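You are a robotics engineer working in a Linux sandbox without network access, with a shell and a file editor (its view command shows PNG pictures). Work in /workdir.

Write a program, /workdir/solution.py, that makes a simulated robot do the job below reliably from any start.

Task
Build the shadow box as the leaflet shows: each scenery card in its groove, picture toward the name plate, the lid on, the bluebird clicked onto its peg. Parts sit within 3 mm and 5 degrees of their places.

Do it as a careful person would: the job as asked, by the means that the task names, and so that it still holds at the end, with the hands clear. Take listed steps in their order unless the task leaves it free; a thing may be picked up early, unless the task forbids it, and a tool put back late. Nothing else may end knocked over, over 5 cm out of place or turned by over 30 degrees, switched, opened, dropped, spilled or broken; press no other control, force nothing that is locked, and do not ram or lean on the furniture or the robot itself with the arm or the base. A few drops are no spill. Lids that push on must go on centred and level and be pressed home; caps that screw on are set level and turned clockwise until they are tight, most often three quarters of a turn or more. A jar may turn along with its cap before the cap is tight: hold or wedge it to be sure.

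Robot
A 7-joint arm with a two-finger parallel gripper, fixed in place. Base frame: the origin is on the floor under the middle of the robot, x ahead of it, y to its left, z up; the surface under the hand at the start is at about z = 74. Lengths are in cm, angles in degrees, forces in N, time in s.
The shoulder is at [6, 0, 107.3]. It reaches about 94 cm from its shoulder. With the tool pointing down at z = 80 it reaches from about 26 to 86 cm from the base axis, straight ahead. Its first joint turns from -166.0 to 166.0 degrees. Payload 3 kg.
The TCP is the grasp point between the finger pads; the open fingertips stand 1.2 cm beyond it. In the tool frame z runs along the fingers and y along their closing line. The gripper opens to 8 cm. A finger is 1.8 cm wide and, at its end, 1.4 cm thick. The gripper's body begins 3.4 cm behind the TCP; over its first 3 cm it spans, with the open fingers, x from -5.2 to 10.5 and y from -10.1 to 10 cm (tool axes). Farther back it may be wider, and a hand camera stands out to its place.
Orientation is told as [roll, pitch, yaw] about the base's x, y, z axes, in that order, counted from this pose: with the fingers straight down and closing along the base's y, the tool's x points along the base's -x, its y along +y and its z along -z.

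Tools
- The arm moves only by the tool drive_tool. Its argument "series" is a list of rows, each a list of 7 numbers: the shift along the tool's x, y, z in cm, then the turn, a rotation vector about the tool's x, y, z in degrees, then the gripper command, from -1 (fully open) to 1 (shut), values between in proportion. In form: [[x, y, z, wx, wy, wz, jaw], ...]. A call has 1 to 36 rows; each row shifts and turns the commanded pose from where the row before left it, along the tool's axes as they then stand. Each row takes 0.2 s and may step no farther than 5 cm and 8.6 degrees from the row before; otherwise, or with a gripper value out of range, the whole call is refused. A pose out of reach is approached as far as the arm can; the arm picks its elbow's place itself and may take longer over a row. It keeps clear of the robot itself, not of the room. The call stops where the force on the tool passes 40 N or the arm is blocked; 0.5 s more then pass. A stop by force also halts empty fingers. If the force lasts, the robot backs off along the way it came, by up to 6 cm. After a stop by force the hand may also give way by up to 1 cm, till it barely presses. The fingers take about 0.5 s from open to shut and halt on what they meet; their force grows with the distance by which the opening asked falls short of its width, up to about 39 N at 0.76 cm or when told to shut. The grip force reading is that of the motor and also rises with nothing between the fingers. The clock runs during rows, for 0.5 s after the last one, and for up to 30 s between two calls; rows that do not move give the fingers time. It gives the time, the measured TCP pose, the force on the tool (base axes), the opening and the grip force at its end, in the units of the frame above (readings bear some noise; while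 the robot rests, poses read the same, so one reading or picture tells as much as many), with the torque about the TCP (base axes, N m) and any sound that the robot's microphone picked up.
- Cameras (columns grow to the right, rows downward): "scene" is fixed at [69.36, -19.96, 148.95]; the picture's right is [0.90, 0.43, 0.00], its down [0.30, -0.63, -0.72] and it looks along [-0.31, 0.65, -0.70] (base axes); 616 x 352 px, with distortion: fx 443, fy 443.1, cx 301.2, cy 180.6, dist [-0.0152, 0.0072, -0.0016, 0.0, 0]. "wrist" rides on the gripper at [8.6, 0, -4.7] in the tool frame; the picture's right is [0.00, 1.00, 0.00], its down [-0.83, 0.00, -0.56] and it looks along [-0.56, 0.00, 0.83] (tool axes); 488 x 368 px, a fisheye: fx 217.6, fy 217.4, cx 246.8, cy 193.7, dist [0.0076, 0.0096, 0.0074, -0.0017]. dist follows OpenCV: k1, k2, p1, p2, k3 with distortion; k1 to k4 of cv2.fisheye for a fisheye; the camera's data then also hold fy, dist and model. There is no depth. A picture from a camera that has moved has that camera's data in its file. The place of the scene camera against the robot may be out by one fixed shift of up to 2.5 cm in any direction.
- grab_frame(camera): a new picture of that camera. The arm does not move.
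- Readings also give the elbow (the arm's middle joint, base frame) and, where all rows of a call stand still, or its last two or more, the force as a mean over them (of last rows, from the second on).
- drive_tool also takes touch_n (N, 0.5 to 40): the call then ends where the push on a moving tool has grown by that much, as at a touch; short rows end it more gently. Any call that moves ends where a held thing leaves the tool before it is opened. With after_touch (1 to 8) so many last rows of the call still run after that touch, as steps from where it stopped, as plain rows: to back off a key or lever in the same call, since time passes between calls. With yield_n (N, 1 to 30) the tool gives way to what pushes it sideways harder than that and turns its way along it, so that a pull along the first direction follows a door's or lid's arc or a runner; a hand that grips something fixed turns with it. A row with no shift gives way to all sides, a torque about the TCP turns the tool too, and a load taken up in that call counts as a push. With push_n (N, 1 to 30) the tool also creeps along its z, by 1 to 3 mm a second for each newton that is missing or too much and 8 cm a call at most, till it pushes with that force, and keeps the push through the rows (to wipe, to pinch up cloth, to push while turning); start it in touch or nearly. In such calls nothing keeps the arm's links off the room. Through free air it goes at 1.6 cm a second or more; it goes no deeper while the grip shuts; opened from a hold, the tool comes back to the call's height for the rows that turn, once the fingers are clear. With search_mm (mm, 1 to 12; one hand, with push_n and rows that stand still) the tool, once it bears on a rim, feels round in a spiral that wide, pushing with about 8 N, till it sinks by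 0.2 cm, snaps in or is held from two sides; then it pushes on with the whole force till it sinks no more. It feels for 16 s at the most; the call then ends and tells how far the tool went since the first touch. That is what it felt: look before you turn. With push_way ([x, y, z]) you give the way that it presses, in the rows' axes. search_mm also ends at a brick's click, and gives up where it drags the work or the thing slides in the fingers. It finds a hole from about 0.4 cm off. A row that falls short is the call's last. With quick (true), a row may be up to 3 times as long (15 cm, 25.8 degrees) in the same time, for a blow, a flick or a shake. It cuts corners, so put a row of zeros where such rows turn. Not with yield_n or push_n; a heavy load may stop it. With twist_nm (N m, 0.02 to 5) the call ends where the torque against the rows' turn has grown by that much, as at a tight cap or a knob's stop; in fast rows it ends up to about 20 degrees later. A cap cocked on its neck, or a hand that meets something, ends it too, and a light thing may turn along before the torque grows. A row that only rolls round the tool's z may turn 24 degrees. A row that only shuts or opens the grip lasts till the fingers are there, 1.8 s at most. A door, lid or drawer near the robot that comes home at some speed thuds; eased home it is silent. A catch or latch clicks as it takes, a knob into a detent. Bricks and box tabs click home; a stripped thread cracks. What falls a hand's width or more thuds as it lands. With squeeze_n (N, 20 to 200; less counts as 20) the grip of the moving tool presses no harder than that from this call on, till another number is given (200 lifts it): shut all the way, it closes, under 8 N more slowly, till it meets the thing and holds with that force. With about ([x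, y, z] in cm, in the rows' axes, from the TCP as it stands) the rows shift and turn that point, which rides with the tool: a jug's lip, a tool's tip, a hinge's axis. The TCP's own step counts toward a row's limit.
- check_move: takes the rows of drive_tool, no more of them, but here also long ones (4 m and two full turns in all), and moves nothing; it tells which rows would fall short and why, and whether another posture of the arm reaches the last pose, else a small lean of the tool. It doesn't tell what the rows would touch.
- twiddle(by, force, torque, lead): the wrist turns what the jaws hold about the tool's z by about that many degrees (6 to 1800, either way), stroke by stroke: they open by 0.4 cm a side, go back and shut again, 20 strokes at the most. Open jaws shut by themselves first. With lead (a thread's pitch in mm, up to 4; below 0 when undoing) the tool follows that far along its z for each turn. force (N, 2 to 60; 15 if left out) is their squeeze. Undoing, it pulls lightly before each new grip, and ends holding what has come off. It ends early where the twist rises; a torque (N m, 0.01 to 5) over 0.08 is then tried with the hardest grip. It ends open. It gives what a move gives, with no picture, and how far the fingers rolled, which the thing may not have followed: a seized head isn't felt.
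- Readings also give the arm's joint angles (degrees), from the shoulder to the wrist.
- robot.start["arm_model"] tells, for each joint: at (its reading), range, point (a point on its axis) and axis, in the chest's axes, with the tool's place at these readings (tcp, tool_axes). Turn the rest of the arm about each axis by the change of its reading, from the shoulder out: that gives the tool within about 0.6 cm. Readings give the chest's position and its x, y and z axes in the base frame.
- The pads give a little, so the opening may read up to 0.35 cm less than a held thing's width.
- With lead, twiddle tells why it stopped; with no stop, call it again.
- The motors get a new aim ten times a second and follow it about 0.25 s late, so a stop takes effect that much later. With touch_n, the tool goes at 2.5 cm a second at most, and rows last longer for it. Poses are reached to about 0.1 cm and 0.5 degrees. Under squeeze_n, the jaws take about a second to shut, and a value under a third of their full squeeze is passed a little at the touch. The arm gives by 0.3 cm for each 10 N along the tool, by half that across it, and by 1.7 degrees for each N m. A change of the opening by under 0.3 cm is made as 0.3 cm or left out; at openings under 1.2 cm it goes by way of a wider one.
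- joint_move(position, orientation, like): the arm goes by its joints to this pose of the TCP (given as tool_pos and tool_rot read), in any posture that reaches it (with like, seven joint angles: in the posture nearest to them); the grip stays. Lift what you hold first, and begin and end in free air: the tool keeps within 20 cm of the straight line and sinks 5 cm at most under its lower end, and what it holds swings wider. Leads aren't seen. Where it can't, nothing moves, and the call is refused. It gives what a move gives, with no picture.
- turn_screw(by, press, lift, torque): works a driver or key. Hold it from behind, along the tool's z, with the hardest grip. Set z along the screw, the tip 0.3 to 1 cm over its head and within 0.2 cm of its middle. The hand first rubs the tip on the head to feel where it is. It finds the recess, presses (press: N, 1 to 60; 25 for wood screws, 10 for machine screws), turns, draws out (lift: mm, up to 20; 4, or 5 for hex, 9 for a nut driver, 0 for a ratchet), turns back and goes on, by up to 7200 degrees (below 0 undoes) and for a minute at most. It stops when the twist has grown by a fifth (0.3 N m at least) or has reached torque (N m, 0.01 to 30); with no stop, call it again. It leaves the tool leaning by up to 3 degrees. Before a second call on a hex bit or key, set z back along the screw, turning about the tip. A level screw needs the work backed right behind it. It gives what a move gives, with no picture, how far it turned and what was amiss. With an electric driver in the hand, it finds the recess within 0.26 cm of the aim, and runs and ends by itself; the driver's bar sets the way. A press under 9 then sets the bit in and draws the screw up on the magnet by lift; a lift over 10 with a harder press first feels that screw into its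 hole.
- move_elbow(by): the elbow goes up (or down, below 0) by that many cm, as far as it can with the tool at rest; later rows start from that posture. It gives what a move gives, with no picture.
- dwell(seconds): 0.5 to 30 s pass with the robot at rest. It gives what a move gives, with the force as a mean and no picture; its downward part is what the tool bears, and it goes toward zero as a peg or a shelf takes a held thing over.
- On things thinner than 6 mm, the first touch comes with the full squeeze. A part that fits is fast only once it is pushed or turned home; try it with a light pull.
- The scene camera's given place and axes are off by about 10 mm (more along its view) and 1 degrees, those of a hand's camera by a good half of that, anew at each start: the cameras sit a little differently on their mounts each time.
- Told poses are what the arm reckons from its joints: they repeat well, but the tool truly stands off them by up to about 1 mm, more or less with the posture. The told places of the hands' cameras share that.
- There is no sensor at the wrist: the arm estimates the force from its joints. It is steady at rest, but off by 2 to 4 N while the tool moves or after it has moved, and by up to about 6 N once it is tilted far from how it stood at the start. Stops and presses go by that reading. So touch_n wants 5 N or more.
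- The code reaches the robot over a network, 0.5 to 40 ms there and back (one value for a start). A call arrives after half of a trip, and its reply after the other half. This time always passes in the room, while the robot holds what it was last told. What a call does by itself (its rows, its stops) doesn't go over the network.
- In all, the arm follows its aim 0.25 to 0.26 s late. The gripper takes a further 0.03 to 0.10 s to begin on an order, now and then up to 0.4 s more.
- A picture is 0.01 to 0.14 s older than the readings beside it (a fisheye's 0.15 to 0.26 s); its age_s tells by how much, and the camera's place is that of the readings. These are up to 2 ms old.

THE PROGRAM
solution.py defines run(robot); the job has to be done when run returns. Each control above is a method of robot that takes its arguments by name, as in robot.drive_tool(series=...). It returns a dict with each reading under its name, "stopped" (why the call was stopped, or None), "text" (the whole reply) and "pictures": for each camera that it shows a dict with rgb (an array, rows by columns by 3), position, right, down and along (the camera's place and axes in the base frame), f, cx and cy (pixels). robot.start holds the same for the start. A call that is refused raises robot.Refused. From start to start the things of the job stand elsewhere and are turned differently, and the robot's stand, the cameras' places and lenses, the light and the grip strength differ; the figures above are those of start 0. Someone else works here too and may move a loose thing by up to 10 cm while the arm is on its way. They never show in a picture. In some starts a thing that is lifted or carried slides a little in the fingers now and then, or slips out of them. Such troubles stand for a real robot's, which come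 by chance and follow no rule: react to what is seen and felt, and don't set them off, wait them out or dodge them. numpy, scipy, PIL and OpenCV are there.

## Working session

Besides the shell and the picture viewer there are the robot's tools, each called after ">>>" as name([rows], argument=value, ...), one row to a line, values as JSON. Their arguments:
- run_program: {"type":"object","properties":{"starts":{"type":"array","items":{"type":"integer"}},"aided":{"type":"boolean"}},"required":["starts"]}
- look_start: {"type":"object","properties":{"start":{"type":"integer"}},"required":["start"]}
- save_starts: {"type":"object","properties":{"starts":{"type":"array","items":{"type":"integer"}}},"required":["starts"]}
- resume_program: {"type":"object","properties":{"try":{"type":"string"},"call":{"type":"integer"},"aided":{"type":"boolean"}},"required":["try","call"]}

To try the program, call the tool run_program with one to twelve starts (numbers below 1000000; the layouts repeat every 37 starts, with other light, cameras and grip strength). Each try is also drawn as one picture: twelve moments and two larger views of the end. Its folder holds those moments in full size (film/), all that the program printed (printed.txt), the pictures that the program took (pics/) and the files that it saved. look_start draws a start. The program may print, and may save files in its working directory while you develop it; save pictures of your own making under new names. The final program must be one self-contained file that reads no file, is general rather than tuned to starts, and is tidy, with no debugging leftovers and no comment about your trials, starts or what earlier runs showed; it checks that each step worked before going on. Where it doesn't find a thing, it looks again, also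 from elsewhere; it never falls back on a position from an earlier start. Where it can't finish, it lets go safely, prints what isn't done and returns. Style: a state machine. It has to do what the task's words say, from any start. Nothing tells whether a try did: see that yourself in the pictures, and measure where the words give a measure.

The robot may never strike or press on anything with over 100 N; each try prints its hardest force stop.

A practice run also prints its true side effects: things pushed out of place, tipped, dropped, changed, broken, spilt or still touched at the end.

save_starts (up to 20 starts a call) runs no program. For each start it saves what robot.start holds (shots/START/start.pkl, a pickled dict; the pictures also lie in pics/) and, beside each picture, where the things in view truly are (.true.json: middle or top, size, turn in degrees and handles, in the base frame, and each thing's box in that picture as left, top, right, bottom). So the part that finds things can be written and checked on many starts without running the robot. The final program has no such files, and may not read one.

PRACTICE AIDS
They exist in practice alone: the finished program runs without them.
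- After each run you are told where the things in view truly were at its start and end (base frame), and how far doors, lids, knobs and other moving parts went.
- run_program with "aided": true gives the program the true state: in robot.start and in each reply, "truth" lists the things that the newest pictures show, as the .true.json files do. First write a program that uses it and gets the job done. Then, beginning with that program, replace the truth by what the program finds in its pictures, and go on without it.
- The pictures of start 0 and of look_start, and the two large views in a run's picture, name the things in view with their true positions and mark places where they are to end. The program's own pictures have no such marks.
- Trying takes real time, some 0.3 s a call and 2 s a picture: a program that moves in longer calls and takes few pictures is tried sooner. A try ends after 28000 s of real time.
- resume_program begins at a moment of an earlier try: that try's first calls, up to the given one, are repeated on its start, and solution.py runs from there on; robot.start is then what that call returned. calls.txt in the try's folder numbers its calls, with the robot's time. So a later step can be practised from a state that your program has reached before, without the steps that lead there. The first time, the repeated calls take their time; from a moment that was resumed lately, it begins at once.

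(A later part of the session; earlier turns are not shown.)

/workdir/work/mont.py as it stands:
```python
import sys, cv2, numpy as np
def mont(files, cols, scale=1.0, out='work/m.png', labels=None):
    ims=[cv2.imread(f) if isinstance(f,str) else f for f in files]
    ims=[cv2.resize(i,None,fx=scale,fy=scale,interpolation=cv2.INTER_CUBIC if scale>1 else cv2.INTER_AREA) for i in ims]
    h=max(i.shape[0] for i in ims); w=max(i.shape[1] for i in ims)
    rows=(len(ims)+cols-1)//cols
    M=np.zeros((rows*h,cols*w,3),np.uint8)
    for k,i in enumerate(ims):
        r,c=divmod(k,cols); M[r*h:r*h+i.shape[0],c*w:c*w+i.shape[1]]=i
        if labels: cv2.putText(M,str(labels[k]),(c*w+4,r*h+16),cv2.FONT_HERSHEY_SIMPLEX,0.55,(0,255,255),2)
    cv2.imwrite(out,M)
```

```bash
cd /workdir; cat src/50_match* src/60_arm*
```

```text
# ---------------------------------------------------------------- matching shapes to pictures

Sighting = namedtuple("Sighting", "pose score count")
Edges = namedtuple("Edges", "spots pixels normals weights expected")


def match_edges(view, shape, place, reach, screens):
    """For each edge spot in sight, the likeliest picture edge within reach pixels across it."""
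    eye = apply(inverse(place), view.eye)
    index = shape.visible(eye)
    index = index[view.shows(apply(place, shape.spots[index]), screens)]
    spots = shape.spots[index]
    pixels = view.pixels(apply(place, spots))
    along = view.pixels(apply(place, spots + 0.02 * shape.tangents[index])) - pixels
    along /= np.linalg.norm(along, axis=1, keepdims=True) + 1e-9
    across = np.c_[-along[:, 1], along[:, 0]]
    before, after = (paint(shape.solids, eye, view.rays(pixels + d * across) @ place[:3, :3], place[2, :3])
                     for d in (-0.7, 0.7))
    outline = np.isnan(before[:, 0]) != np.isnan(after[:, 0])
    change = np.nan_to_num(after - before)
    useful = outline | (np.linalg.norm(change, axis=1) > 20)
    spots, pixels, along, across, before, after, outline, change = (
        a[useful] for a in (spots, pixels, along, across, before, after, outline, change))

    steps = np.arange(-reach - 2, reach + 2.01, 0.5)
    line = pixels[:, None] + across[:, None] * steps[:, None]
    profile = sum(view.sample(line + d * along[:, None]) for d in (-1, 0, 1)) / 3
    slope = profile[:, 4:-2] - profile[:, 2:-4]
    change /= np.linalg.norm(change, axis=1, keepdims=True) + 1e-9
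    strength = np.where(outline[:, None], np.linalg.norm(slope, axis=-1), np.einsum("nsc,nc->ns", slope, change))
    # On an outline the background is unknown, but the inner side should look more like the thing.
    own = np.nan_to_num(np.fmax(before, after))[:, None]
    likeness = unlikeness(profile[:, 6:], own) - unlikeness(profile[:, :-6], own)
    likeness *= np.where(np.isnan(after[:, :1]), 1, -1)
    belief = np.where(outline[:, None], np.clip(0.7 + 4 * likeness, 0.2, 1), 1)
    steps = steps[3:-3]
    merit = np.minimum(strength, 35) * belief * np.exp(-0.5 * (steps / (0.7 * reach)) ** 2)
    middle = strength[:, 1:-1]
    merit = np.where((middle >= strength[:, :-2]) & (middle > strength[:, 2:]) & (middle > 4), merit[:, 1:-1], 0)
    row, best = np.arange(len(spots)), merit.argmax(1) + 1
    a, b, c = (strength[row, best + d] for d in (-1, 0, 1))
    offset = steps[best] + 0.25 * (a - c) / np.minimum(a - 2 * b + c, -1e-6)
    found = merit.max(1) > 0
    weights = np.minimum(b / 20, 1) * belief[row, best]
    return Edges(spots[found], (pixels + across * offset[:, None])[found], across[found], weights[found], len(spots))


def fit(shape, start, views, leeway, reaches=(5, 3, 2, 2), screens=(), mount_leeway=None):
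    """Moves the shape from its start until its edges lie on those of the pictures.

    leeway holds the spread expected along and about the shape's axes. With mount_leeway the
    camera's seat on the hand is solved for too, and left in the views. The score is the share
    of the expected edges that the pictures bear out.
    """
    spread = np.array([*leeway, *(mount_leeway or ())], float)
    x, mount = np.zeros(len(spread)), views[0].mount

    def placed(x):
        if mount_leeway:
            for view in views:
                view.mount = mount @ nudge(x[6:])
        return start @ nudge(x[:6])

    def misses(x):
        place = placed(x)
        return np.concatenate([np.sum((view.pixels(apply(place, e.spots)) - e.pixels) * e.normals, 1)
                               for view, e in zip(views, edges)])

    for reach in reaches:
        place = placed(x)
        edges = [match_edges(view, shape, place, reach, screens) for view in views]
        weights, miss = np.concatenate([e.weights for e in edges]), misses(x)
        slopes = np.stack([(misses(x + 1e-3 * unit) - miss) / 1e-3 for unit in np.eye(len(x))], 1)
        step = np.zeros(len(x))
        for _ in range(8):
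            w = weights / (1 + ((miss + slopes @ step) / max(0.4, reach / 4)) ** 2)
            step = -np.linalg.solve(slopes.T @ (slopes * w[:, None]) + np.diag(spread ** -2.0),
                                    slopes.T @ (w * miss) + x / spread ** 2)
        x = x + step
    expected = sum(e.expected for e in edges)
    score = np.sum(np.minimum(2 * weights, 1) * (np.abs(misses(x)) < 0.8)) / max(expected, 1)
    return Sighting(placed(x), float(score), expected)


class Plan:
    """A grid of points on a level plane, for looking at pictures as if from straight above."""

    def __init__(self, place, half_length, half_width, cell):
        self.place, self.cell = place, cell
        self.xs, self.ys = np.arange(-half_length, half_length, cell), np.arange(-half_width, half_width, cell)
        x, y = np.meshgrid(self.xs, self.ys)
        self.points = apply(place, np.stack([x, y, 0 * x], -1))

    def picture(self, view, screens=()):
        return view.sample(view.pixels(self.points)), view.shows(self.points, screens)

    def pose_at(self, row, column, yaw):
        return self.place @ flat(self.xs[column], self.ys[row], 0, yaw)


def correlate(image, kernel):
    return cv2.filter2D(np.float32(image), -1, np.float32(kernel), borderType=cv2.BORDER_CONSTANT)


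def peaks(scores, plan, yaws, count, apart):
    """The poses of the best scores (by yaw, row and column), each well apart from the others."""
    scores, out, cells = scores.copy(), [], int(apart / plan.cell)
    for _ in range(count):
        k, row, column = np.unravel_index(scores.argmax(), scores.shape)
        out.append(plan.pose_at(row, column, yaws[k]))
        near = np.abs(wrap(2 * (yaws - yaws[k]))) < 40
        scores[near, max(row - cells, 0):row + cells + 1, max(column - cells, 0):column + cells + 1] = -np.inf
    return out


def search_board(views):
    """Where a board-sized patch is much bluer than the table round it."""
    plan = Plan(shift(30, 0, TABLE_LEVEL + BOARD_THICKNESS), 110, 130, 1.5)
    x, y = np.meshgrid(*[np.arange(-36, 37) * plan.cell] * 2)
    yaws = np.arange(0, 180, 3.0)
    scores = np.zeros((len(yaws), *plan.points.shape[:2]))
    for view in views:
        rgb, seen = plan.picture(view)
        blue = np.log((rgb[..., 2] + 12) / (rgb[..., 0] + 12))
        seen &= rgb.sum(-1) > 60
        for k, yaw in enumerate(np.radians(yaws)):
            outside = np.maximum(np.abs(x * np.cos(yaw) + y * np.sin(yaw)) - BOARD_LENGTH / 2,
                                 np.abs(y * np.cos(yaw) - x * np.sin(yaw)) - BOARD_WIDTH / 2)
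            means, shares = [], []
            for band in ((outside < 0) & (outside > -6), (outside > 0) & (outside < 4)):
                shares.append(correlate(seen, band / band.sum()))
                means.append(correlate(blue * seen, band / band.sum()) / np.maximum(shares[-1], 0.05))
            scores[k] += (means[0] - means[1]) * np.minimum(*shares)
    distance = np.linalg.norm(plan.points[..., :2], axis=-1)
    scores[:, (distance < 35) | (distance > 95)] = -np.inf
    return peaks(scores, plan, yaws, 1, 0)[0]


def search_outline(shape, level, views, area, half_length, half_width, count, screens=()):
    """Likely poses, up to a half turn, of a shape that stands on the area: by its edges at one level."""
    plan = Plan(area @ shift(z=level), half_length + 13, half_width + 13, 0.3)
    field, weight = 0, 1e-6
    for view in views:
        rgb, seen = plan.picture(view, screens)
        slope = cv2.Sobel(rgb, cv2.CV_32F, 1, 0) / 8 + 1j * cv2.Sobel(rgb, cv2.CV_32F, 0, 1) / 8
        doubled = np.sum(slope ** 2, -1)
        trust = seen / np.sum((plan.points - view.eye) ** 2, -1) ** 2 * 1e6
        field, weight = field + trust * doubled / (np.abs(doubled) + 150), weight + trust
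    field = [cv2.GaussianBlur(np.float32(part(field / weight)), None, 0.8) for part in (np.real, np.imag)]
    chosen = shape.usable & (np.abs(shape.spots[:, 2] - level) < 0.01)
    spots, tangents = shape.spots[chosen] @ [1, 1j, 0], shape.tangents[chosen] @ [1, 1j, 0]
    yaws, scores = np.arange(0, 180, 3.0), []
    for spin in np.exp(1j * np.radians(yaws)):
        kernel, cells = np.zeros((91, 91), complex), spots * spin / plan.cell
        np.add.at(kernel, (np.rint(cells.imag).astype(int) + 45, np.rint(cells.real).astype(int) + 45),
                  -(tangents * spin) ** 2)
        scores.append(correlate(field[0], kernel.real) + correlate(field[1], kernel.imag))
    scores = np.array(scores)
    scores[:, np.abs(plan.ys) > half_width] = scores[:, :, np.abs(plan.xs) > half_length] = -np.inf
    return [place @ shift(z=-level) for place in peaks(scores, plan, yaws, count, 2.0)]


def best_of(sightings):
    return max(sightings, key=lambda s: s.score * min(s.count, 60))


def strip_end(view, card, corner, inward, sliding):
    """Where an edge of a card that is seen edge-on ends, sought as if the card had slid.

    Gives the picture row of that end, and how clearly it shows (0 to 1).
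    """
    amounts = np.arange(-2, 2.01, 0.02)
    corners = corner + amounts[:, None] * sliding
    scale = norm(np.diff(view.pixels(apply(card, [corner, corner + 0.1 * inward])), axis=0)) / 0.1
    pixels = view.pixels(apply(card, corners[:, None] + (np.arange(-5.5, 6) / scale)[:, None] * inward))
    middle, left, right = (view.sample(pixels + (across, 0)) for across in (0, -4, 4))
    ridge = np.minimum(np.linalg.norm(middle - left, axis=-1), np.linalg.norm(middle - right, axis=-1))
    present = np.clip((ridge - 6) / 20, 0, 1)
    clear = present[:, 7:].mean(1) - present[:, :5].mean(1)
    rough = np.argmax(clear - 0.1 * np.abs(amounts))
    step = np.linalg.norm(middle[:, 6:8].mean(1) - middle[:, 4:6].mean(1), axis=-1)
    best = np.argmax(step * (np.abs(amounts - amounts[rough]) < 0.15))
    return view.pixels(apply(card, corners[best]))[1], clear[rough]


def fit_held_card(view, card, colour):
    """The pose of a card in the fingers, from the line of its edge and the two ends of that line."""
    seen = fit(HELD_CARD_SHAPES[colour], card, [view], (0.01, 0.15, 0.01, 1, 0.01, 1), (4, 3, 2))
    x, z = np.array([np.sign(apply(inverse(card), view.eye)[0]), 0, 0]), np.array([0, 0, 1.0])
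    corners = np.array([x * CARD_WIDTH / 2, z * CARD_HEIGHT - x * CARD_WIDTH / 2])
    rows, clear = np.transpose([strip_end(view, seen.pose, corners[0], z, x), strip_end(view, seen.pose, corners[1], x, z)])

    def slid(amounts):
        return seen.pose @ shift(amounts[0], 0, CARD_HEIGHT + amounts[1]) @ turn(y=amounts[2]) @ shift(z=-CARD_HEIGHT)

    def misses(amounts):
        found = (view.pixels(apply(slid(amounts), corners))[:, 1] - rows) / (0.3, 0.7)
        return np.r_[found * (clear > 0.5), amounts / (0.2, 0.4, 1.0)]

    return Sighting(slid(least_squares(misses, np.zeros(3)).x), seen.score * (clear[0] > 0.5), seen.count)


# ---------------------------------------------------------------- the arm


class Setback(Exception):
    """A step did not work as it should."""


def heading_and_tilt(T):
    """A tool orientation as a turn about the vertical and a tilt away from straight down."""
    _, _, z, w = Rotation.from_matrix(T[:3, :3] @ DOWN).as_quat()
    heading = wrap(2 * np.degrees(np.arctan2(z, w)))
    return heading, rotation_vector(rotation((0, 0, -heading)) @ T[:3, :3] @ DOWN)


class Arm:
    """Moves of the tool. Each is planned from the measured pose, which takes out steady errors."""

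    WRIST_BACK, WRIST_ASIDE, STRETCH = 20.7, 8.8, 70.8
    ROLL_MIDDLE, ROLL_PLAY = -45.0, 160.0

    def __init__(self, robot):
        self.robot = robot
        self.note(robot.start)
        self.jaw = float(np.clip(1 - self.width / 4, -1, 1))
        self.shoulder = np.add(robot.start["chest position"], robot.start["arm_model"]["point"][0])
        self.from_camera = []

    def note(self, reading):
        turned = Rotation.from_euler("xyz", reading["tool_rot"], degrees=True).as_matrix()
        self.reading, self.tool, self.width = reading, pose(reading["tool_pos"], turned @ DOWN), reading["width"]

    def steady(self, camera):
        """The told pose of the wrist camera bears less noise than the tool's own reading."""
        self.from_camera.append(difference(camera, self.tool))
        self.tool = camera @ nudge(np.mean(self.from_camera, axis=0))

    def slid(self, target, point):
        """The present orientation, placed so that a point (in tool axes) is where the target would put it."""
        return pose(apply(target, point) - apply(self.tool, point)) @ self.tool

    def azimuth(self, point):
        return np.degrees(np.arctan2(point[1] - self.shoulder[1], point[0] - self.shoulder[0]))

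    def posture(self, T):
        """How far the wrist is from the shoulder, and the last joint from the middle of its range."""
        x, y, z = apply(inverse(T), self.shoulder) + (0, 0, self.WRIST_BACK)
        return np.hypot(np.hypot(x, y) - self.WRIST_ASIDE, z), wrap(np.degrees(np.arctan2(-y, x)) - self.ROLL_MIDDLE)

    def reaches(self, *poses):
        return all(stretch < self.STRETCH and abs(roll) < self.ROLL_PLAY for stretch, roll in map(self.posture, poses))

    def drive(self, rows, **options):
        """Sends the rows; returns why they were stopped, or None."""
        for first in range(0, len(rows), 36):
            self.note(self.robot.drive_tool(series=rows[first:first + 36], **options))
            if self.reading["stopped"]:
                return self.reading["stopped"]
        return None

    def still(self, count):
        return [[0.0] * 6 + [self.jaw]] * count

    def rows_through(self, poses):
        poses = [self.tool, *poses]
        return [[*map(float, difference(a, b)), self.jaw] for a, b in zip(poses, poses[1:])]

    @staticmethod
    def line(start, end, step=3.5, swing=7.5):
        way, spin = end[:3, 3] - start[:3, 3], difference(start, end)[3:]
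        count = int(np.ceil(max(norm(way) / step, norm(spin) / swing, 1)))
        return [pose(start[:3, 3] + way * t, start[:3, :3] @ rotation(spin * t)) for t in np.arange(1, count + 1) / count]

    def follow(self, poses):
        stopped = self.drive(self.rows_through(poses) + self.still(2))
        if stopped:
            raise Setback(stopped)
        miss = difference(poses[-1], self.tool)
        if norm(miss[:3]) > 1.5 or norm(miss[3:]) > 4:
            raise Setback("the arm fell short of its aim")

    def lines(self, targets, step, swing=7.5):
        poses = [self.tool]
        for target in targets:
            poses += self.line(poses[-1], target, step, swing)
        return poses[1:]

    def move(self, *targets, step=3.5):
        """Goes straight from one target to the next."""
        self.follow(self.lines(targets, step))

    def rise(self, height, step=3.5):
        self.move(shift(z=height) @ self.tool, step=step)

    def feel(self, *targets, force=6.0, step=0.5):
        """Goes straight to the targets unless something is touched on the way; tells whether it was."""
        return bool(self.drive(self.rows_through(self.lines(targets, step)), touch_n=force))

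    def manages(self, poses):
        """Asks the robot whether it can follow these poses from where it is."""
        rows = self.rows_through(poses)
        return self.robot.check_move(series=rows)["text"]

    def route(self, target, level):
        """Up to the level, over and round the way that the last joint allows, and down to the target."""
        start = self.tool
        high = [shift(z=max(level - T[2, 3], 0)) @ T for T in (start, target)]
        (first, first_tilt), (last, last_tilt) = heading_and_tilt(start), heading_and_tilt(target)
        middle = self.azimuth(start[:3, 3]) - self.reading["joint angles"][6]
        first = middle + wrap(first - middle)
        middle = self.azimuth(target[:3, 3]) - self.ROLL_MIDDLE
        last = middle + wrap(last - middle)
        pivot = min(high, key=lambda T: norm((T[:3, 3] - self.shoulder)[:2]))[:3, 3]
        count = int(np.ceil((abs(last - first) + norm(last_tilt - first_tilt)) / 7.5)) + 1
        spin = [pose(pivot, rotation((0, 0, first + (last - first) * t))
                     @ rotation(first_tilt + (last_tilt - first_tilt) * t) @ DOWN) for t in np.linspace(0, 1, count)]
        poses = [start]
        for corner in (high[0], *spin, high[1], target):
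            if norm(difference(poses[-1], corner)) > 0.01:
                poses += self.line(poses[-1], corner, swing=8.0)
        return poses[1:] or [target]

    def travel(self, target, level):
        self.follow(self.route(target, level))

    def grip(self, opening, squeeze=200):
        self.jaw = float(1 - opening / 4)
        self.drive(self.still(4), squeeze_n=squeeze)

    def gaze(self, point, distance, roll=0.0, sideways=0.0, outward=0.0):
        """A tool pose in reach from which the wrist camera sees the point."""
        facing = rotation((0, 0, self.azimuth(point)))
        for more in range(0, 45, 5):
            axes = facing @ rotation((sideways, -outward - more, 0)) @ rotation((0, 0, -roll)) @ DOWN
            T = pose(point - axes @ (CAMERA_PLACE + distance * SIGHT_LINE), axes)
            if self.posture(T)[0] < self.STRETCH - 2:
                break
        return T
```

```bash
cd /workdir; cat src/70_bench*
```

```text
# ---------------------------------------------------------------- finding the things


def grid(xs, ys, zs):
    return np.stack(np.meshgrid(xs, ys, zs), -1).reshape(-1, 3)


def colours_at(views, points, screens=()):
    """The colours of those of the points that the views show."""
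    seen = [view.sample(view.pixels(points[view.shows(points, screens)])) for view in views]
    return np.vstack([np.zeros((0, 3)), *seen])


def bird_paint(rgb):
    """Masks of what looks like the bird's blue and like its orange."""
    red, blue, _ = np.moveaxis(tint(rgb), -1, 0)
    return (blue - red > 0.55) & (blue > 0.2), (red > 0.45) & (blue < -0.3) & (rgb[..., 0] > 110)


def upright(T):
    return flat(*T[:3, 3], yaw_of(T))


class Bench:
    """What is known of the things on the table, and the ways of looking for them."""

    def __init__(self, robot, arm):
        self.robot, self.arm = robot, arm
        self.gains, self.mount = np.ones(3), np.eye(4)
        self.board = self.frame = self.lid = self.bird = None
        self.waiting = {}  # colour: pose, of the cards that are not in the frame yet
        self.slotted = []
        self.load = []  # (solids, pose in the tool's axes) of what the hand holds

    # ---- pictures

    def look(self):
        view = View(self.robot.grab_frame(camera="wrist")["pictures"]["wrist"], self.gains)
        self.arm.steady(view.told)
        view.mount, tool = self.mount, self.arm.tool
        view.screens = [(hand_solids(self.arm.width, 0.3), tool)] + [(s, tool @ held) for s, held in self.load]
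        return view

    def look_from(self, target):
        self.arm.travel(target, self.safe_level)
        return self.look()

    @property
    def safe_level(self):
        """The height of the TCP at which the hand and its load pass over everything."""
        hanging = [apply(self.arm.tool @ held, s.corners)[:, 2].min() for solids, held in self.load for s in solids]
        return self.board[2, 3] + FRAME_HEIGHT + 3 + max([8.0] + [self.arm.tool[2, 3] - z for z in hanging])

    def obstacles(self, *but):
        things = {colour: ([card_solid(colour)], place) for colour, place in self.waiting.items()}
        things.update(stands=(STAND_BULK, self.board), frame=(FRAME_BULK, self.frame),
                      lid=(LID_BULK, self.lid), bird=(BIRD_BULK, self.bird))
        return [thing for name, thing in things.items() if name not in but and thing[1] is not None]

    def room(self, tool, opening, *but):
        """The least gap between the hand at this pose and the known things."""
        hand = hand_solids(opening) + WRIST_SOLIDS
        near = [(solids, place) for solids, place in self.obstacles(*but) if norm((place - tool)[:2, 3]) < 50]
        return min([np.inf] + [gap(hand, tool, solids, place) for solids, place in near])

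    # ---- the board and the cards

    def overview(self, roll=0.0, outward=0.0):
        spots = apply(self.board, [(x, 0, 0) for x in (-26, 0, 26)])
        if norm(spots[0] - self.arm.tool[:3, 3]) > norm(spots[2] - self.arm.tool[:3, 3]):
            spots = spots[::-1]
        return [self.look_from(self.arm.gaze(spot, 38, roll, 0, outward)) for spot in spots]

    def clear_spots(self, solids, level_poses, *but):
        """Poses on the mat where these solids would stand clear of the known things, the roomiest first."""
        spots = []
        for x, y, _ in grid(np.arange(-36, 37, 4.0), np.arange(-10, 11, 4.0), 0):
            for place in level_poses:
                spot = self.board @ shift(x, y) @ place
                corners = apply(inverse(self.board) @ spot, np.vstack([s.corners for s in solids]))
                if np.all(np.abs(corners[:, :2]) < (BOARD_LENGTH / 2 - 1, BOARD_WIDTH / 2 - 1)):
                    spots.append((min(gap(solids, spot, *thing) for thing in self.obstacles(*but)), spot))
        return [spot for room, spot in sorted(spots, key=lambda s: -s[0]) if room > 2.5]

    def balance(self, views):
        """Sets the colour gains so that the mat looks as it should."""
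        colours = colours_at(views, apply(self.board, grid(np.arange(-40, 41), np.arange(-14, 15), 0)))
        blue = tint(colours) @ (-1, 1, 0)
        gains = MAT / np.median(colours[blue > np.median(blue)], axis=0)
        self.gains = self.gains * gains
        for view in views:
            view.rgb *= np.float32(gains)

    def find_board(self, views):
        rough = search_board(views)
        best = best_of(fit(BOARD, rough @ flat(0, 0, 0, flip), views, (2, 2, 0.01, 0.01, 0.01, 3), (10, 7, 5, 3, 2))
                       for flip in (0, 180))
        if best.score < 0.25:
            raise Setback("the board is not in sight")
        self.board = best.pose

    @staticmethod
    def face_costs(card, views, screens=()):
        """How unlike each of the cards this one looks: as it is taken to stand, and turned round."""
        costs = np.zeros((2, len(CARDS)))
        for face, side in enumerate((-1, 1)):
            band = apply(card, grid(np.arange(-5.5, 5.6, 0.5), side * 0.12, (9.0, 9.25, 9.5)))
            ways = [apply(inverse(card), view.eye) - (0, 0, CARD_HEIGHT) for view in views]
            facing = [view for view, way in zip(views, ways) if side * way[1] > 0.25 * norm(way)]
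            colours = colours_at(facing, band, screens)
            if len(colours) > 10:
                seen = np.median(colours, axis=0)
                costs[face] += [unlikeness(seen, CARD_COLOURS[colour]) for colour in CARDS]
                costs[1 - face] += unlikeness(seen, CARD_BACK)
        return costs

    def sort_cards(self):
        """Tells by their colours which card is in which stand."""
        stands = [self.board @ shift(x, y) for x, y in STANDS]
        middle = np.mean([place[:3, 3] for place in stands], axis=0) + (0, 0, CARD_HEIGHT)
        views = [self.look_from(self.arm.gaze(middle, 30, 0, 0, 25))]
        screens = [([card_solid(CARDS[0])], place) for place in stands]
        costs = np.array([self.face_costs(place, views, screens) for place in stands])
        for row, column in zip(*linear_sum_assignment(costs.min(1))):
            self.waiting[CARDS[column]] = stands[row]

    # ---- the frame

    def fit_frame(self, start, views, leeway=(1, 1, 0.5, 0.5, 0.5, 4)):
        """The grooves repeat, so fits that start a groove further on compete with the plain one."""
        FRAME.cover = ROUGH_FRAME.cover = [card_solid(c, GROOVES[CARDS.index(c)], FRAME_FLOOR) for c in self.slotted]
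        screens = self.obstacles("frame", "stands", "lid", "bird")
        best = best_of(fit(ROUGH_FRAME, start @ shift(y=y), views, leeway, (6, 4, 2), screens) for y in (0, -2.4, 2.4))
        return fit(FRAME, best.pose, views, leeway, (3, 2, 2), screens)

    def search_frame(self, views):
        starts = search_outline(FRAME, FRAME_HEIGHT, views, self.board, 45, 20, 4)
        best = best_of(self.fit_frame(start, views) for start in starts)
        if best.score < 0.45:
            raise Setback("the frame is not in sight")
        self.frame = self.plate_forward(best.pose, views)

    @staticmethod
    def plate_forward(frame, views):
        """Of the frame's two possible ways round, the one with the name plate where wood and brass show."""
        def plate_likeness(place):
            points = apply(place, grid(np.arange(-5.5, 5.6, 0.5), (-9.9, -9.5, -9.1), 1.25))
            colours = colours_at(views, points, [(FRAME_BULK[:1], place)])
            likeness = unlikeness(colours, MAT) - np.minimum(unlikeness(colours, BRASS), unlikeness(colours, WALNUT))
            return np.sum(likeness) / (len(colours) + 10)

        return max((frame, frame @ turn(z=180)), key=plate_likeness)

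    def calibrate(self):
        """Looks at the frame from several sides to learn how the camera sits on the hand."""
        views = []
        for roll, sideways, outward in ((0, 0, 0), (45, 20, 0), (45, -20, 0), (-45, 0, 20), (-135, -20, 0), (-135, 20, 0)):
            views.append(self.look_from(self.arm.gaze(apply(self.frame, (0, 0, 7)), 24, roll, sideways, outward)))
            single = self.fit_frame(self.frame, views[-1:])
            if single.score < 0.55 or norm(difference(self.frame, single.pose)[:3]) > 2.5:
                raise Setback("the frame has moved")
            joint = fit(FRAME, self.frame if len(views) > 1 else single.pose, views, (1, 1, 0.5, 0.3, 0.3, 3),
                        (10, 6, 4, 2, 2), self.obstacles("frame", "stands", "lid", "bird"), (0.7,) * 6)
            self.frame, self.mount = joint.pose, views[0].mount
        if joint.score < 0.7:
            raise Setback("the views of the frame do not agree")
        self.frame = self.plate_forward(self.frame, views)

    def track_frame(self, view):
        """Brings the frame's pose up to date from a close view."""
        seen = self.fit_frame(self.frame, [view], (1, 1, 0.1, 0.03, 0.03, 4))
        if seen.score < 0.6:
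            raise Setback("the frame has moved")
        self.frame = upright(seen.pose)

    # ---- the lid and the bird

    def search_lid(self, views):
        screens = self.obstacles("lid", "bird", "stands")
        starts = search_outline(LID, LID_TOP, views, self.board, 55, 22, 4, screens)
        best = best_of(fit(LID, start, views, (1, 1, 0.5, 3, 3, 4), (6, 4, 3, 2), screens) for start in starts)
        if best.score < 0.5:
            raise Setback("the lid is not in sight")
        self.lid = best.pose

    def bird_spots(self, views):
        """Places on the table where blue and orange paint lie side by side, the likeliest first."""
        plan = Plan(self.board @ shift(z=1), 62, 27, 0.25)
        total, weight = 0, 1e-6
        for view in views:
            rgb, seen = plan.picture(view, self.obstacles("bird", "stands", "lid"))
            seen = cv2.erode(np.uint8(seen), np.ones((7, 7))).astype(bool) & (plan.ys < BOARD_WIDTH / 2 + 4)[:, None]
            blue, orange = (cv2.GaussianBlur(np.float32(seen & mask), None, 5) for mask in bird_paint(rgb))
            trust = seen / np.sum((plan.points - view.eye) ** 2, -1)
            total, weight = total + trust * blue * np.sqrt(orange + 0.002), weight + trust
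        return [spot[:3, 3] for spot in peaks((total / weight)[None], plan, np.zeros(1), 3, 6.0)]

    def fit_bird(self, spot, views):
        """The pose of the bird near this spot, lying on either side or standing."""
        normal, moment = np.zeros((3, 3)), np.zeros(3)
        for view in views:
            pixels = grid(np.arange(view.rgb.shape[1]), np.arange(view.rgb.shape[0]), 0)[:, :2]
            rays = view.rays(pixels[np.logical_or(*bird_paint(view.rgb)).ravel()])
            rays = rays[np.linalg.norm(np.cross(rays, spot - view.eye), axis=1) < 4]
            if len(rays) < 100:
                return Sighting(pose(spot), 0.0, 0)
            ray = rays.mean(0) / norm(rays.mean(0))
            across = np.eye(3) - np.outer(ray, ray)
            normal, moment = normal + across, moment + across @ view.eye
        middle = np.linalg.solve(normal + 0.01 * np.eye(3), moment + 0.01 * spot)
        starts = [flat(*middle, yaw) @ turn(x=tilt) @ shift(z=-2.4) for yaw in range(0, 360, 20) for tilt in (99, -99, 0)]
        rough = sorted((fit(ROUGH_BIRD, start, views, (0.5, 0.5, 0.5, 12, 12, 12), (8, 5, 3)) for start in starts),
                       key=lambda s: -s.score)
        return best_of(fit(BIRD, s.pose, views, (0.5, 0.5, 0.5, 12, 12, 12), (5, 3, 2, 2)) for s in rough[:4])

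    def look_at_bird(self, spot):
        views = [self.look_from(self.arm.gaze(spot, 21, roll)) for roll in (45, -135)]
        return self.fit_bird(spot, views)

    def search_bird(self, views):
        for spot in self.bird_spots(views):
            seen = self.look_at_bird(spot)
            if seen.score > 0.55:
                self.bird = seen.pose
                return
        raise Setback("the bird is not in sight")
```

```bash
cd /workdir; cat src/80_job*; cat work/dev_tail.py work/lib.py work/build.sh
```

```text
# ---------------------------------------------------------------- the job

CARD_GRIP = shift(z=CARD_HEIGHT - 0.3)
LID_GRIP = shift(z=2.65)
BIRD_GRIP = shift(z=2.5)


class Job:
    def __init__(self, robot):
        self.robot = robot
        self.arm = Arm(robot)
        self.bench = Bench(robot, self.arm)
        self.held = None

    @property
    def colour(self):
        return CARDS[len(self.bench.slotted)]

    def hold(self, solids, place):
        self.held = inverse(self.arm.tool) @ place
        self.bench.load = [(solids, self.held)]

    def let_go(self, opening):
        self.arm.grip(opening)
        self.held, self.bench.load = None, []

    def lift(self, along=(0, 0, 1)):
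        height = max(self.bench.safe_level - self.arm.tool[2, 3] - 2, 1)
        self.arm.move(pose(2 * np.array(along)) @ self.arm.tool, step=0.7)
        self.arm.move(pose(height * np.array(along)) @ self.arm.tool)

    def take(self, tool, opening, along=(0, 0, 1)):
        """Comes in along a line with the jaws at this opening, and shuts them."""
        self.arm.jaw = 1 - opening / 4
        self.arm.move(pose(3 * np.array(along)) @ tool, step=2)
        if self.arm.feel(self.arm.slid(tool, (0, 0, 0))):
            raise Setback("the fingers met something")
        self.arm.grip(0)

    # ---- finding things

    def survey(self):
        bench = self.bench
        bench.board = search_board([View(picture) for picture in self.robot.start["pictures"].values()])
        views = bench.overview()
        bench.find_board(views)
        bench.balance(views)
        bench.search_frame(views)
        bench.calibrate()
        for view in views:
            view.mount = bench.mount
        bench.board = upright(fit(BOARD, bench.board, views, (1, 1, 0.3, 0.1, 0.1, 2), (5, 3, 2, 2)).pose)
        bench.sort_cards()
        bench.search_lid(views)
        bench.bird = pose(bench.bird_spots(views)[0])
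        return self.pick_card

    # ---- cards

    def groove(self):
        return self.bench.frame @ shift(0, GROOVES[CARDS.index(self.colour)], FRAME_FLOOR)

    def choose_card_grip(self, card):
        """The plainest grip on the card's upper edge that is in reach, as a pose of the tool.

        A far card is tipped toward the robot within its stand's play, and taken off centre by a leaning hand.
        """
        near = np.sign(apply(inverse(card), self.arm.shoulder))
        for tip, offset, lean in ((0, 0, 0), (3, 0, 0), (3, 3, 0), (3, 4, 12), (3, 4.5, 20), (3, 4.5, 30), (3.5, 5.2, 32)):
            tipped = card @ shift(z=0.8) @ turn(x=-near[1] * tip) @ shift(z=-0.8)
            grips = [shift(x=near[0] * offset) @ CARD_GRIP @ turn(y=near[0] * lean) @ turn(z=spin) @ FLIP for spin in (180, 0)]
            for grip in sorted(grips, key=lambda g: max(abs(self.arm.posture(T @ g)[1]) for T in (card, self.groove()))):
                tool = tipped @ grip
                if self.arm.reaches(tool, tipped @ shift(z=15) @ grip) and self.bench.room(tool, 2.4, self.colour) > 0.6:
                    return tipped, grip
        raise Setback("the card is out of reach")

    def hold_card(self, card):
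        """The pads centre the card and turn it parallel to themselves."""
        local = inverse(self.arm.tool) @ card
        x, z = (local[:3, k] * (1, 0, 1) for k in (0, 2))
        axes = np.c_[x, np.cross(z, x), z]
        self.hold([card_solid(self.colour)], self.arm.tool @ pose(local[:3, 3] * (1, 0, 1), Rotation.from_matrix(axes).as_matrix()))

    def pick_card(self):
        arm, bench, colour = self.arm, self.bench, self.colour
        card = bench.waiting[colour]
        _, grip = self.choose_card_grip(card)
        near = np.sign(apply(inverse(card), arm.shoulder)[1])
        arm.jaw = -1.0
        views = [bench.look_from(card @ shift(y=near * 6.5, z=8) @ grip)]
        arm.move(card @ shift(y=near * 2.5, z=7) @ grip)
        views.append(bench.look())
        if bench.face_costs(card, views)[:, CARDS.index(colour)].argmin():
            card = card @ turn(z=180)
        seen = fit(CARD_SHAPES[colour], card, views, (1, 0.1, 0.05, 3, 0.05, 1), (6, 4, 3, 2, 2), bench.obstacles(colour, "stands"))
        if seen.score < 0.6:
            raise Setback("the card is not in its stand")
        card = bench.waiting[colour] = upright(seen.pose)
        card, grip = self.choose_card_grip(card)
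        self.take(card @ grip, 2.4, card[:3, 2])
        self.hold_card(card)
        del bench.waiting[colour]
        bench.look()
        self.lift(card[:3, 2])
        bench.look()
        overlook = abs(apply(inverse(self.held), CAMERA_PLACE)[0]) - CARD_WIDTH / 2
        return self.slot_card if lean_of(self.held @ FLIP) < 3 and overlook > 1 else self.regrip_card

    def regrip_card(self):
        """Stands the card on the mat and takes it anew, with the hand upright over its middle."""
        arm, bench = self.arm, self.bench
        plain = CARD_GRIP @ turn(z=180 * (self.held[0, 0] > 0)) @ FLIP
        for spot in bench.clear_spots([card_solid(self.colour)], [turn(z=yaw) for yaw in range(0, 360, 45)]):
            tools = spot @ inverse(self.held), spot @ plain
            if arm.reaches(*tools) and all(abs(arm.posture(T)[1]) < 120 and bench.room(T, 1.3) > 2 for T in tools):
                break
        else:
            raise Setback("there is no room to stand the card")
        arm.travel(shift(z=3) @ tools[0], bench.safe_level)
        bench.look()
        arm.feel(shift(z=-1) @ tools[0], step=0.3)
        spot = upright(arm.tool @ self.held)
        spot[2, 3] = bench.board[2, 3]
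        self.let_go(1.25)
        arm.move(spot @ plain, step=1)
        arm.grip(0)
        self.hold_card(spot)
        self.lift()
        return self.slot_card

    def slot_card(self):
        arm, bench = self.arm, self.bench
        depth = FRAME_HEIGHT - FRAME_FLOOR

        def tool_for(height):
            return shift(z=height) @ self.groove() @ inverse(self.held)

        view = bench.look_from(tool_for(depth + 3) @ shift(x=-4))
        bench.track_frame(view)
        view.screens = []
        seen = fit_held_card(view, arm.tool @ self.held, self.colour)
        print("   held", difference(arm.tool @ self.held, seen.pose), seen.score)
        self.hold([card_solid(self.colour)], seen.pose)
        arm.move(tool_for(depth + 0.8), step=2)
        bench.track_frame(bench.look())
        foot = self.held[:3, 3]
        print("   hover", difference(self.groove(), arm.tool @ self.held))
        if arm.feel(*(arm.slid(tool_for(depth + z), foot) for z in (0.5, -1.0)), step=0.2):
            raise Setback("the card does not go in")
        print("   in", difference(self.groove(), arm.tool @ self.held))
        if arm.feel(arm.slid(tool_for(0.1), apply(self.held, (0, 0, CARD_HEIGHT / 2)))):
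            raise Setback("the card sticks")
        self.let_go(1.25)
        bench.slotted.append(self.colour)
        arm.move(shift(z=2) @ arm.tool, shift(z=9) @ arm.tool, step=2)
        bench.look()
        return self.pick_card if len(bench.slotted) < len(CARDS) else self.pick_lid

    # ---- the lid

    def lid_seat(self):
        return self.bench.frame @ shift(z=FRAME_HEIGHT - LID_SKIRT)

    def pick_lid(self):
        arm, bench = self.arm, self.bench
        choices = []
        for spin in (90, 270, 0, 180):
            grip, opening = LID_GRIP @ turn(z=spin) @ FLIP, 4.6 if spin % 180 else 7.2
            tool = bench.lid @ grip
            if arm.reaches(tool):
                merit = min(bench.room(tool, opening, "lid"), 3) - abs(arm.posture(tool)[1]) / 200 - opening / 10
                choices.append((merit, grip, opening))
        _, grip, opening = max(choices, key=lambda c: c[0])
        arm.jaw = -1.0
        for height in (13, 5):
            arm.travel(shift(z=height) @ bench.lid @ grip, bench.safe_level if height > 10 else 0)
            seen = fit(LID, bench.lid, [bench.look()], (1, 1, 0.5, 3, 3, 4), (8, 5, 3, 2, 2), bench.obstacles("lid", "bird"))
            if seen.score < 0.6:
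                raise Setback("the lid has moved")
            bench.lid = seen.pose
        self.take(bench.lid @ grip, opening)
        self.hold(LID.solids, bench.lid)
        bench.lid = None
        self.lift()
        return self.seat_lid

    def seat_lid(self):
        arm, bench = self.arm, self.bench
        flip = min((0, 180), key=lambda a: abs(arm.posture(self.lid_seat() @ turn(z=a) @ inverse(self.held))[1]))

        def tool_for(height):
            return shift(z=height) @ self.lid_seat() @ turn(z=flip) @ inverse(self.held)

        for height in (8, 2.5):
            arm.travel(tool_for(height), bench.safe_level if height > 5 else 0)
            view = bench.look()
            bench.track_frame(view)
            view.screens = view.screens[:1]
            seen = fit(LID, arm.tool @ self.held, [view], (0.5, 0.5, 0.5, 3, 3, 3), (8, 5, 3, 2, 2))
            if seen.score < 0.6:
                raise Setback("the lid is not in the fingers")
            self.hold(LID.solids, seen.pose)
        arm.feel(*(arm.slid(tool_for(z), self.held[:3, 3]) for z in (1.6, -0.5)), step=0.25)
        print("   lid", difference(self.lid_seat() @ turn(z=flip), arm.tool @ self.held))
        arm.drive(arm.still(10), push_n=20)
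        print("   lid", difference(self.lid_seat() @ turn(z=flip), arm.tool @ self.held), arm.reading["text"])
        bench.lid = self.lid_seat()
        arm.rise(0.4)
        self.let_go(arm.width + 2)
        arm.rise(9)
        seen = fit(LID, bench.lid, [bench.look()], (0.5, 0.5, 0.5, 3, 3, 3), (8, 5, 3, 2, 2))
        bench.lid = seen.pose
        return self.find_bird

    # ---- the bird

    def find_bird(self):
        bench = self.bench
        self.arm.jaw = -1.0
        seen = bench.look_at_bird(bench.bird[:3, 3])
        if seen.score < 0.55:
            bench.search_bird(bench.overview())
        else:
            bench.bird = seen.pose
        return self.pick_bird if lean_of(bench.bird) < 20 else self.pinch_bird

    def pinch_for(self, bird, lean, spin):
        """The tool on the beak and the tail of the lying bird, leaning toward its head."""
        tips = apply(bird, (0, 0, BIRD_TIPS))
        across = bird[:3, 0] * (1, 1, 0) / norm(bird[:2, 0])
        head = np.cross(across, (0, 0, 1))
        head *= np.sign(head @ bird[:3, 2])
        down = -np.cos(np.radians(lean)) * np.array([0, 0, 1]) - np.sin(np.radians(lean)) * head
        side = np.cross(down, np.cross(head, down))
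        side = side / norm(side) * spin
        axes = np.c_[side, np.cross(down, side), down]
        lowest = np.max(np.abs(axes[2, ::2]) @ (0.9, 1.2))
        floor = apply(bird, np.vstack([s.corners for s in BIRD.solids]))[:, 2].min()
        return pose((*tips[:2], max(floor + lowest + 0.2, tips[2] + 0.5)), axes)

    def pinch_bird(self):
        arm, bench = self.arm, self.bench
        tool = self.pinch_for(bench.bird, 28, 1)
        print("   pinch", tool, arm.posture(tool), bench.room(tool, 7.5, "bird"))
        above = shift(z=5) @ tool
        print(arm.manages([shift(z=12) @ tool, above, tool]))
        arm.travel(above, bench.safe_level)
        seen = fit(BIRD, bench.bird, [bench.look()], (0.3, 0.3, 0.3, 3, 3, 3), (6, 4, 3, 2, 2))
        self.take(tool, 7.5)
        self.hold(BIRD.solids, bench.bird)
        bench.bird = None
        arm.rise(4, step=1)
        view = bench.look()
        view.screens = view.screens[:1]
        seen = fit(BIRD, arm.tool @ self.held, [view], (0.3, 0.3, 0.3, 8, 8, 8), (8, 6, 4, 3, 2, 2))
        self.hold(BIRD.solids, seen.pose)
        return self.stand_bird

    def stand_bird(self):
        arm, bench = self.arm, self.bench
        spot = bench.clear_spots(BIRD_BULK, [np.eye(4)])[0]
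        options = []
        for yaw in range(0, 360, 15):
            for tilt in (-12, 12):
                tool = spot @ turn(z=yaw) @ turn(x=tilt) @ inverse(self.held)
                outward = tool[:2, 2] @ spot[:2, 3] / norm(spot[:2, 3])
                options.append((lean_of(tool @ FLIP) + 50 * abs(outward) + abs(arm.posture(tool)[1]) / 10, tool))
        tool = min(options, key=lambda o: o[0])[1]
        print("   stand", tool, arm.posture(tool), bench.room(tool, 7.5))
        print(arm.manages([shift(z=12) @ tool, tool]))
        arm.travel(shift(z=3) @ tool, bench.safe_level)
        bench.look()
        arm.feel(shift(z=0.3) @ tool, step=0.3)
        bench.bird = upright(arm.tool @ self.held)
        bench.bird[2, 3] = bench.board[2, 3]
        self.let_go(7.5)
        arm.rise(5)
        bench.look()
        return self.find_bird

    def pick_bird(self):
        arm, bench = self.arm, self.bench
        bird = bench.bird = upright(bench.bird)
        grips = [BIRD_GRIP @ turn(z=spin) @ FLIP for spin in (0, 180)]
        grip = min(grips, key=lambda g: max(abs(arm.posture(T @ g)[1]) for T in (bird, bench.frame)))
        arm.travel(shift(z=5) @ bird @ grip, bench.safe_level)
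        seen = fit(BIRD, bird, [bench.look()], (0.5, 0.5, 0.05, 0.1, 0.1, 5), (6, 4, 3, 2, 2))
        bird = upright(seen.pose)
        self.take(bird @ grip, 4)
        self.hold(BIRD.solids, bird)
        bench.bird = None
        self.lift()
        return self.peg_bird

    def peg_bird(self):
        arm, bench = self.arm, self.bench

        def tool_for(height):
            return flat(*apply(bench.lid, (0, 0, LID_BLOCK + height)), yaw_of(bench.frame)) @ inverse(self.held)

        for height in (7, 2.5):
            arm.travel(tool_for(height), bench.safe_level if height > 5 else 0)
            view = bench.look()
            bench.lid = fit(LID, bench.lid, [view], (0.5, 0.5, 0.1, 0.3, 0.3, 3), (8, 5, 3, 2, 2)).pose
            view.screens = view.screens[:1]
            seen = fit(BIRD, arm.tool @ self.held, [view], (0.2, 0.1, 0.2, 1, 3, 1), (6, 4, 3, 2, 2))
        arm.feel(*(arm.slid(tool_for(z), self.held[:3, 3]) for z in (1.6, -0.3)), step=0.2)
        print("   bird", difference(tool_for(0), arm.tool))
        arm.drive(arm.still(10), push_n=27, search_mm=3)
        print("   bird", difference(tool_for(0), arm.tool), arm.reading["text"])
        arm.rise(0.5)
        self.let_go(4)
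        arm.rise(8)
        bench.look()
        return None

    def run(self):
        state = self.survey
        while state:
            state = state()


def run(robot):
    Job(robot).run()


# ======================= development only
import pickle, sys, time, traceback
np.set_printoptions(suppress=True, linewidth=200, precision=2)
LOG = dict(calls=[], views=[], fits=[])
def _where(depth=2):
    f = sys._getframe(depth); out = []
    while f and len(out) < 3:
        n = f.f_code.co_name
        if n not in ('drive', 'follow', '<genexpr>', '<listcomp>', 'call', 'best_of', 'look', '_look', 'look_from', 'run', '_run', 'travel', 'move') and not n.startswith('_'): out.append(n)
        if n == 'run': break
        f = f.f_back
    return '<'.join(out)
class Rec:
    def __init__(s, r):
        s._r = r; s.start = r.start; s.Refused = r.Refused; s.n = 0; s.truth = {}
        s._t(r.start)
    def _t(s, out):
        for t in out.get('truth') or []: s.truth[t['name']] = t
    def __getattr__(s, name):
        fn = getattr(s._r, name)
        def call(**k):
            out = fn(**k); s.n += 1; s._t(out)
            LOG['calls'].append((name, k, dict(out), _where()))
            if name == 'grab_frame': pass
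            elif name == 'check_move':
                if VERBOSE > 1: print(f'#{s.n} check_move', out['text'])
            else:
                o = {a: b for a, b in k.items() if a != 'series'}
                if VERBOSE > 1 or out['stopped'] or 'sound' in out['text'].lower():
                    print(f"#{s.n} {out['time_s']:.0f}s {_where()} {len(k.get('series', []))}r {o or ''} p{out['tool_pos']} r{out['tool_rot']} F{out['contact_force']} w{out['width']} q7 {out['joint angles'][6]}", out['stopped'] or '', [(a, b) for a, b in out.items() if 'sound' in a or 'heard' in a] or '')
            return out
        return call
_look0 = Bench.look
def _look(self, *a, **k):
    v = _look0(self, *a, **k); v.index = len(LOG['views'])
    LOG['views'].append(dict(call=len(LOG['calls']) - 1, where=_where(), mount=v.mount, gains=self.gains, tool=self.arm.tool, width=self.arm.width, board=self.board, frame=self.frame, lid=self.lid, bird=self.bird, waiting=dict(self.waiting), slotted=list(self.slotted), load=[h for _, h in self.load]))
    return v
Bench.look = _look
_fit0 = fit
def fit(shape, start, views, *a, **k):
    s = _fit0(shape, start, views, *a, **k)
    name = next((n for n, v in globals().items() if v is shape), None) or next((c for c, v in CARD_SHAPES.items() if v is shape), '?')
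    idx = [getattr(v, 'index', -1) for v in views]
    LOG['fits'].append(dict(name=name, start=start, pose=s.pose, score=s.score, count=s.count, views=idx, mount=views[0].mount, where=_where()))
    if not name.startswith('ROUGH') and (VERBOSE or s.score > 0.3):
        print(f'  fit {name} v{idx} {_where()} at {s.pose[:3, 3]} yaw {yaw_of(s.pose):.2f} lean {lean_of(s.pose):.2f} moved {difference(start, s.pose)} score {s.score:.2f} n {s.count}')
    return s
VERBOSE = 2
_run = run
def run(robot):
    rec = Rec(robot); t0 = time.process_time()
    try:
        _run(rec)
    except Exception:
        traceback.print_exc(file=sys.stdout)
    print('cpu %.0f s, calls %d, views %d' % (time.process_time() - t0, rec.n, len(LOG['views'])))
    LOG['start'] = {k: v for k, v in robot.start.items()}
    for c in LOG['calls']:
        for p in (c[2].get('pictures') or {}).values(): p['rgb'] = cv2.imencode('.png', np.asarray(p['rgb']))[1]
    pickle.dump(LOG, open('log.pkl', 'wb'))
import sys,pickle,json,glob,time
sys.path.insert(0,'/workdir/work')
for _f in sorted(glob.glob('/workdir/src/*.py')): exec(compile(open(_f).read(),_f,'exec'))
from mont import mont
np.set_printoptions(suppress=True,linewidth=200,precision=2)
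def draw(v,items,scale=2,crop=None,gamma=0.75):
    im=(255*np.clip(v.rgb[:,:,::-1]/255,0,1)**gamma).astype(np.uint8); im=cv2.resize(im,None,fx=scale,fy=scale,interpolation=cv2.INTER_CUBIC)
    for sh,T in items:
        P=apply(T,sh.spots[sh.visible(apply(inverse(T),v.eye))]); P=P[v.shows(P)]
        for u in v.pixels(P): cv2.circle(im,tuple(np.round(((u+0.5)*scale-0.5)*8).astype(int)),6,(0,0,255),-1,cv2.LINE_AA,3)
    if crop: im=im[crop[1]*scale:crop[3]*scale,crop[0]*scale:crop[2]*scale]
    return im
def start_truth(i):
    T={}
    for c in ('scene','wrist'):
        for t in json.load(open(f'/workdir/shots/{i%37}/pics/000_{c}.true.json'))['things']: T[t['name']]=t
    bl=T['blue scenery card']; T['B']=flat(*bl['centre'][:2],74.9,bl['yaw'])@shift(34.5,-10.5)
    return T
class Run:
    def __init__(s,name):
        d=sorted(glob.glob(f'/workdir/runs/{name}*'))[0]; s.dir=d; s.L=pickle.load(open(d+'/log.pkl','rb')); s.V=s.L['views']; s.F=s.L['fits']; s.C=s.L['calls']
    def pic(s,i):
        p=dict(list(s.C[s.V[i]['call']][2]['pictures'].values())[0]); p['rgb']=cv2.imdecode(p['rgb'],1); return p
    def view(s,i,last=False):
        m=s.V[i]; e=s.V[-1] if last else m; v=View(s.pic(i),e['gains']); v.mount=e['mount']; v.screens=[(hand_solids(m['width'],0.3),m['tool'])] if v.fisheye else []; v.index=i; v.tool=m['tool']; return v
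    def truth(s,i):
        T={}
        for c in [(0,0,s.L['start'])]+s.C[:s.V[i]['call']+1]:
            for t in c[2].get('truth') or []: T[t['name']]=t
        return T
    def sheet(s,idx,cols=4,scale=0.8,out='/workdir/work/a.png',crop=None):
        mont([draw(s.view(i,True),[],1,crop) for i in idx],cols,scale,out,[f"{i} {s.V[i]['where'].split('<')[0]}" for i in idx])
def tool_of(r): return pose(r['tool_pos'],Rotation.from_euler('xyz',r['tool_rot'],degrees=True).as_matrix()@DOWN)
def cmd_errors(r,first=0,last=999):
    aim=tool_of(r.L['start'])
    for n,(name,k,out,w) in enumerate(r.C):
        if name!='drive_tool': continue
        a0=aim
        for row in k['series']: aim=aim@nudge(np.array(row[:6]))
        T=tool_of(out)
        if out['stopped']: aim=T
        if first<=n<=last: print(n+1,w[:22].ljust(22),'move',difference(a0,aim).round(2),'err',difference(aim,T).round(2),np.array(out['joint angles']))
#!/bin/bash
# build.sh [final]  -> /workdir/solution.py
cd /workdir
if [ "$1" = final ]; then cat src/*.py > solution.py; else cat src/*.py work/dev_tail.py $1 > solution.py; fi
python3 -c "import ast;ast.parse(open('/workdir/solution.py').read())" && wc -l solution.py
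```

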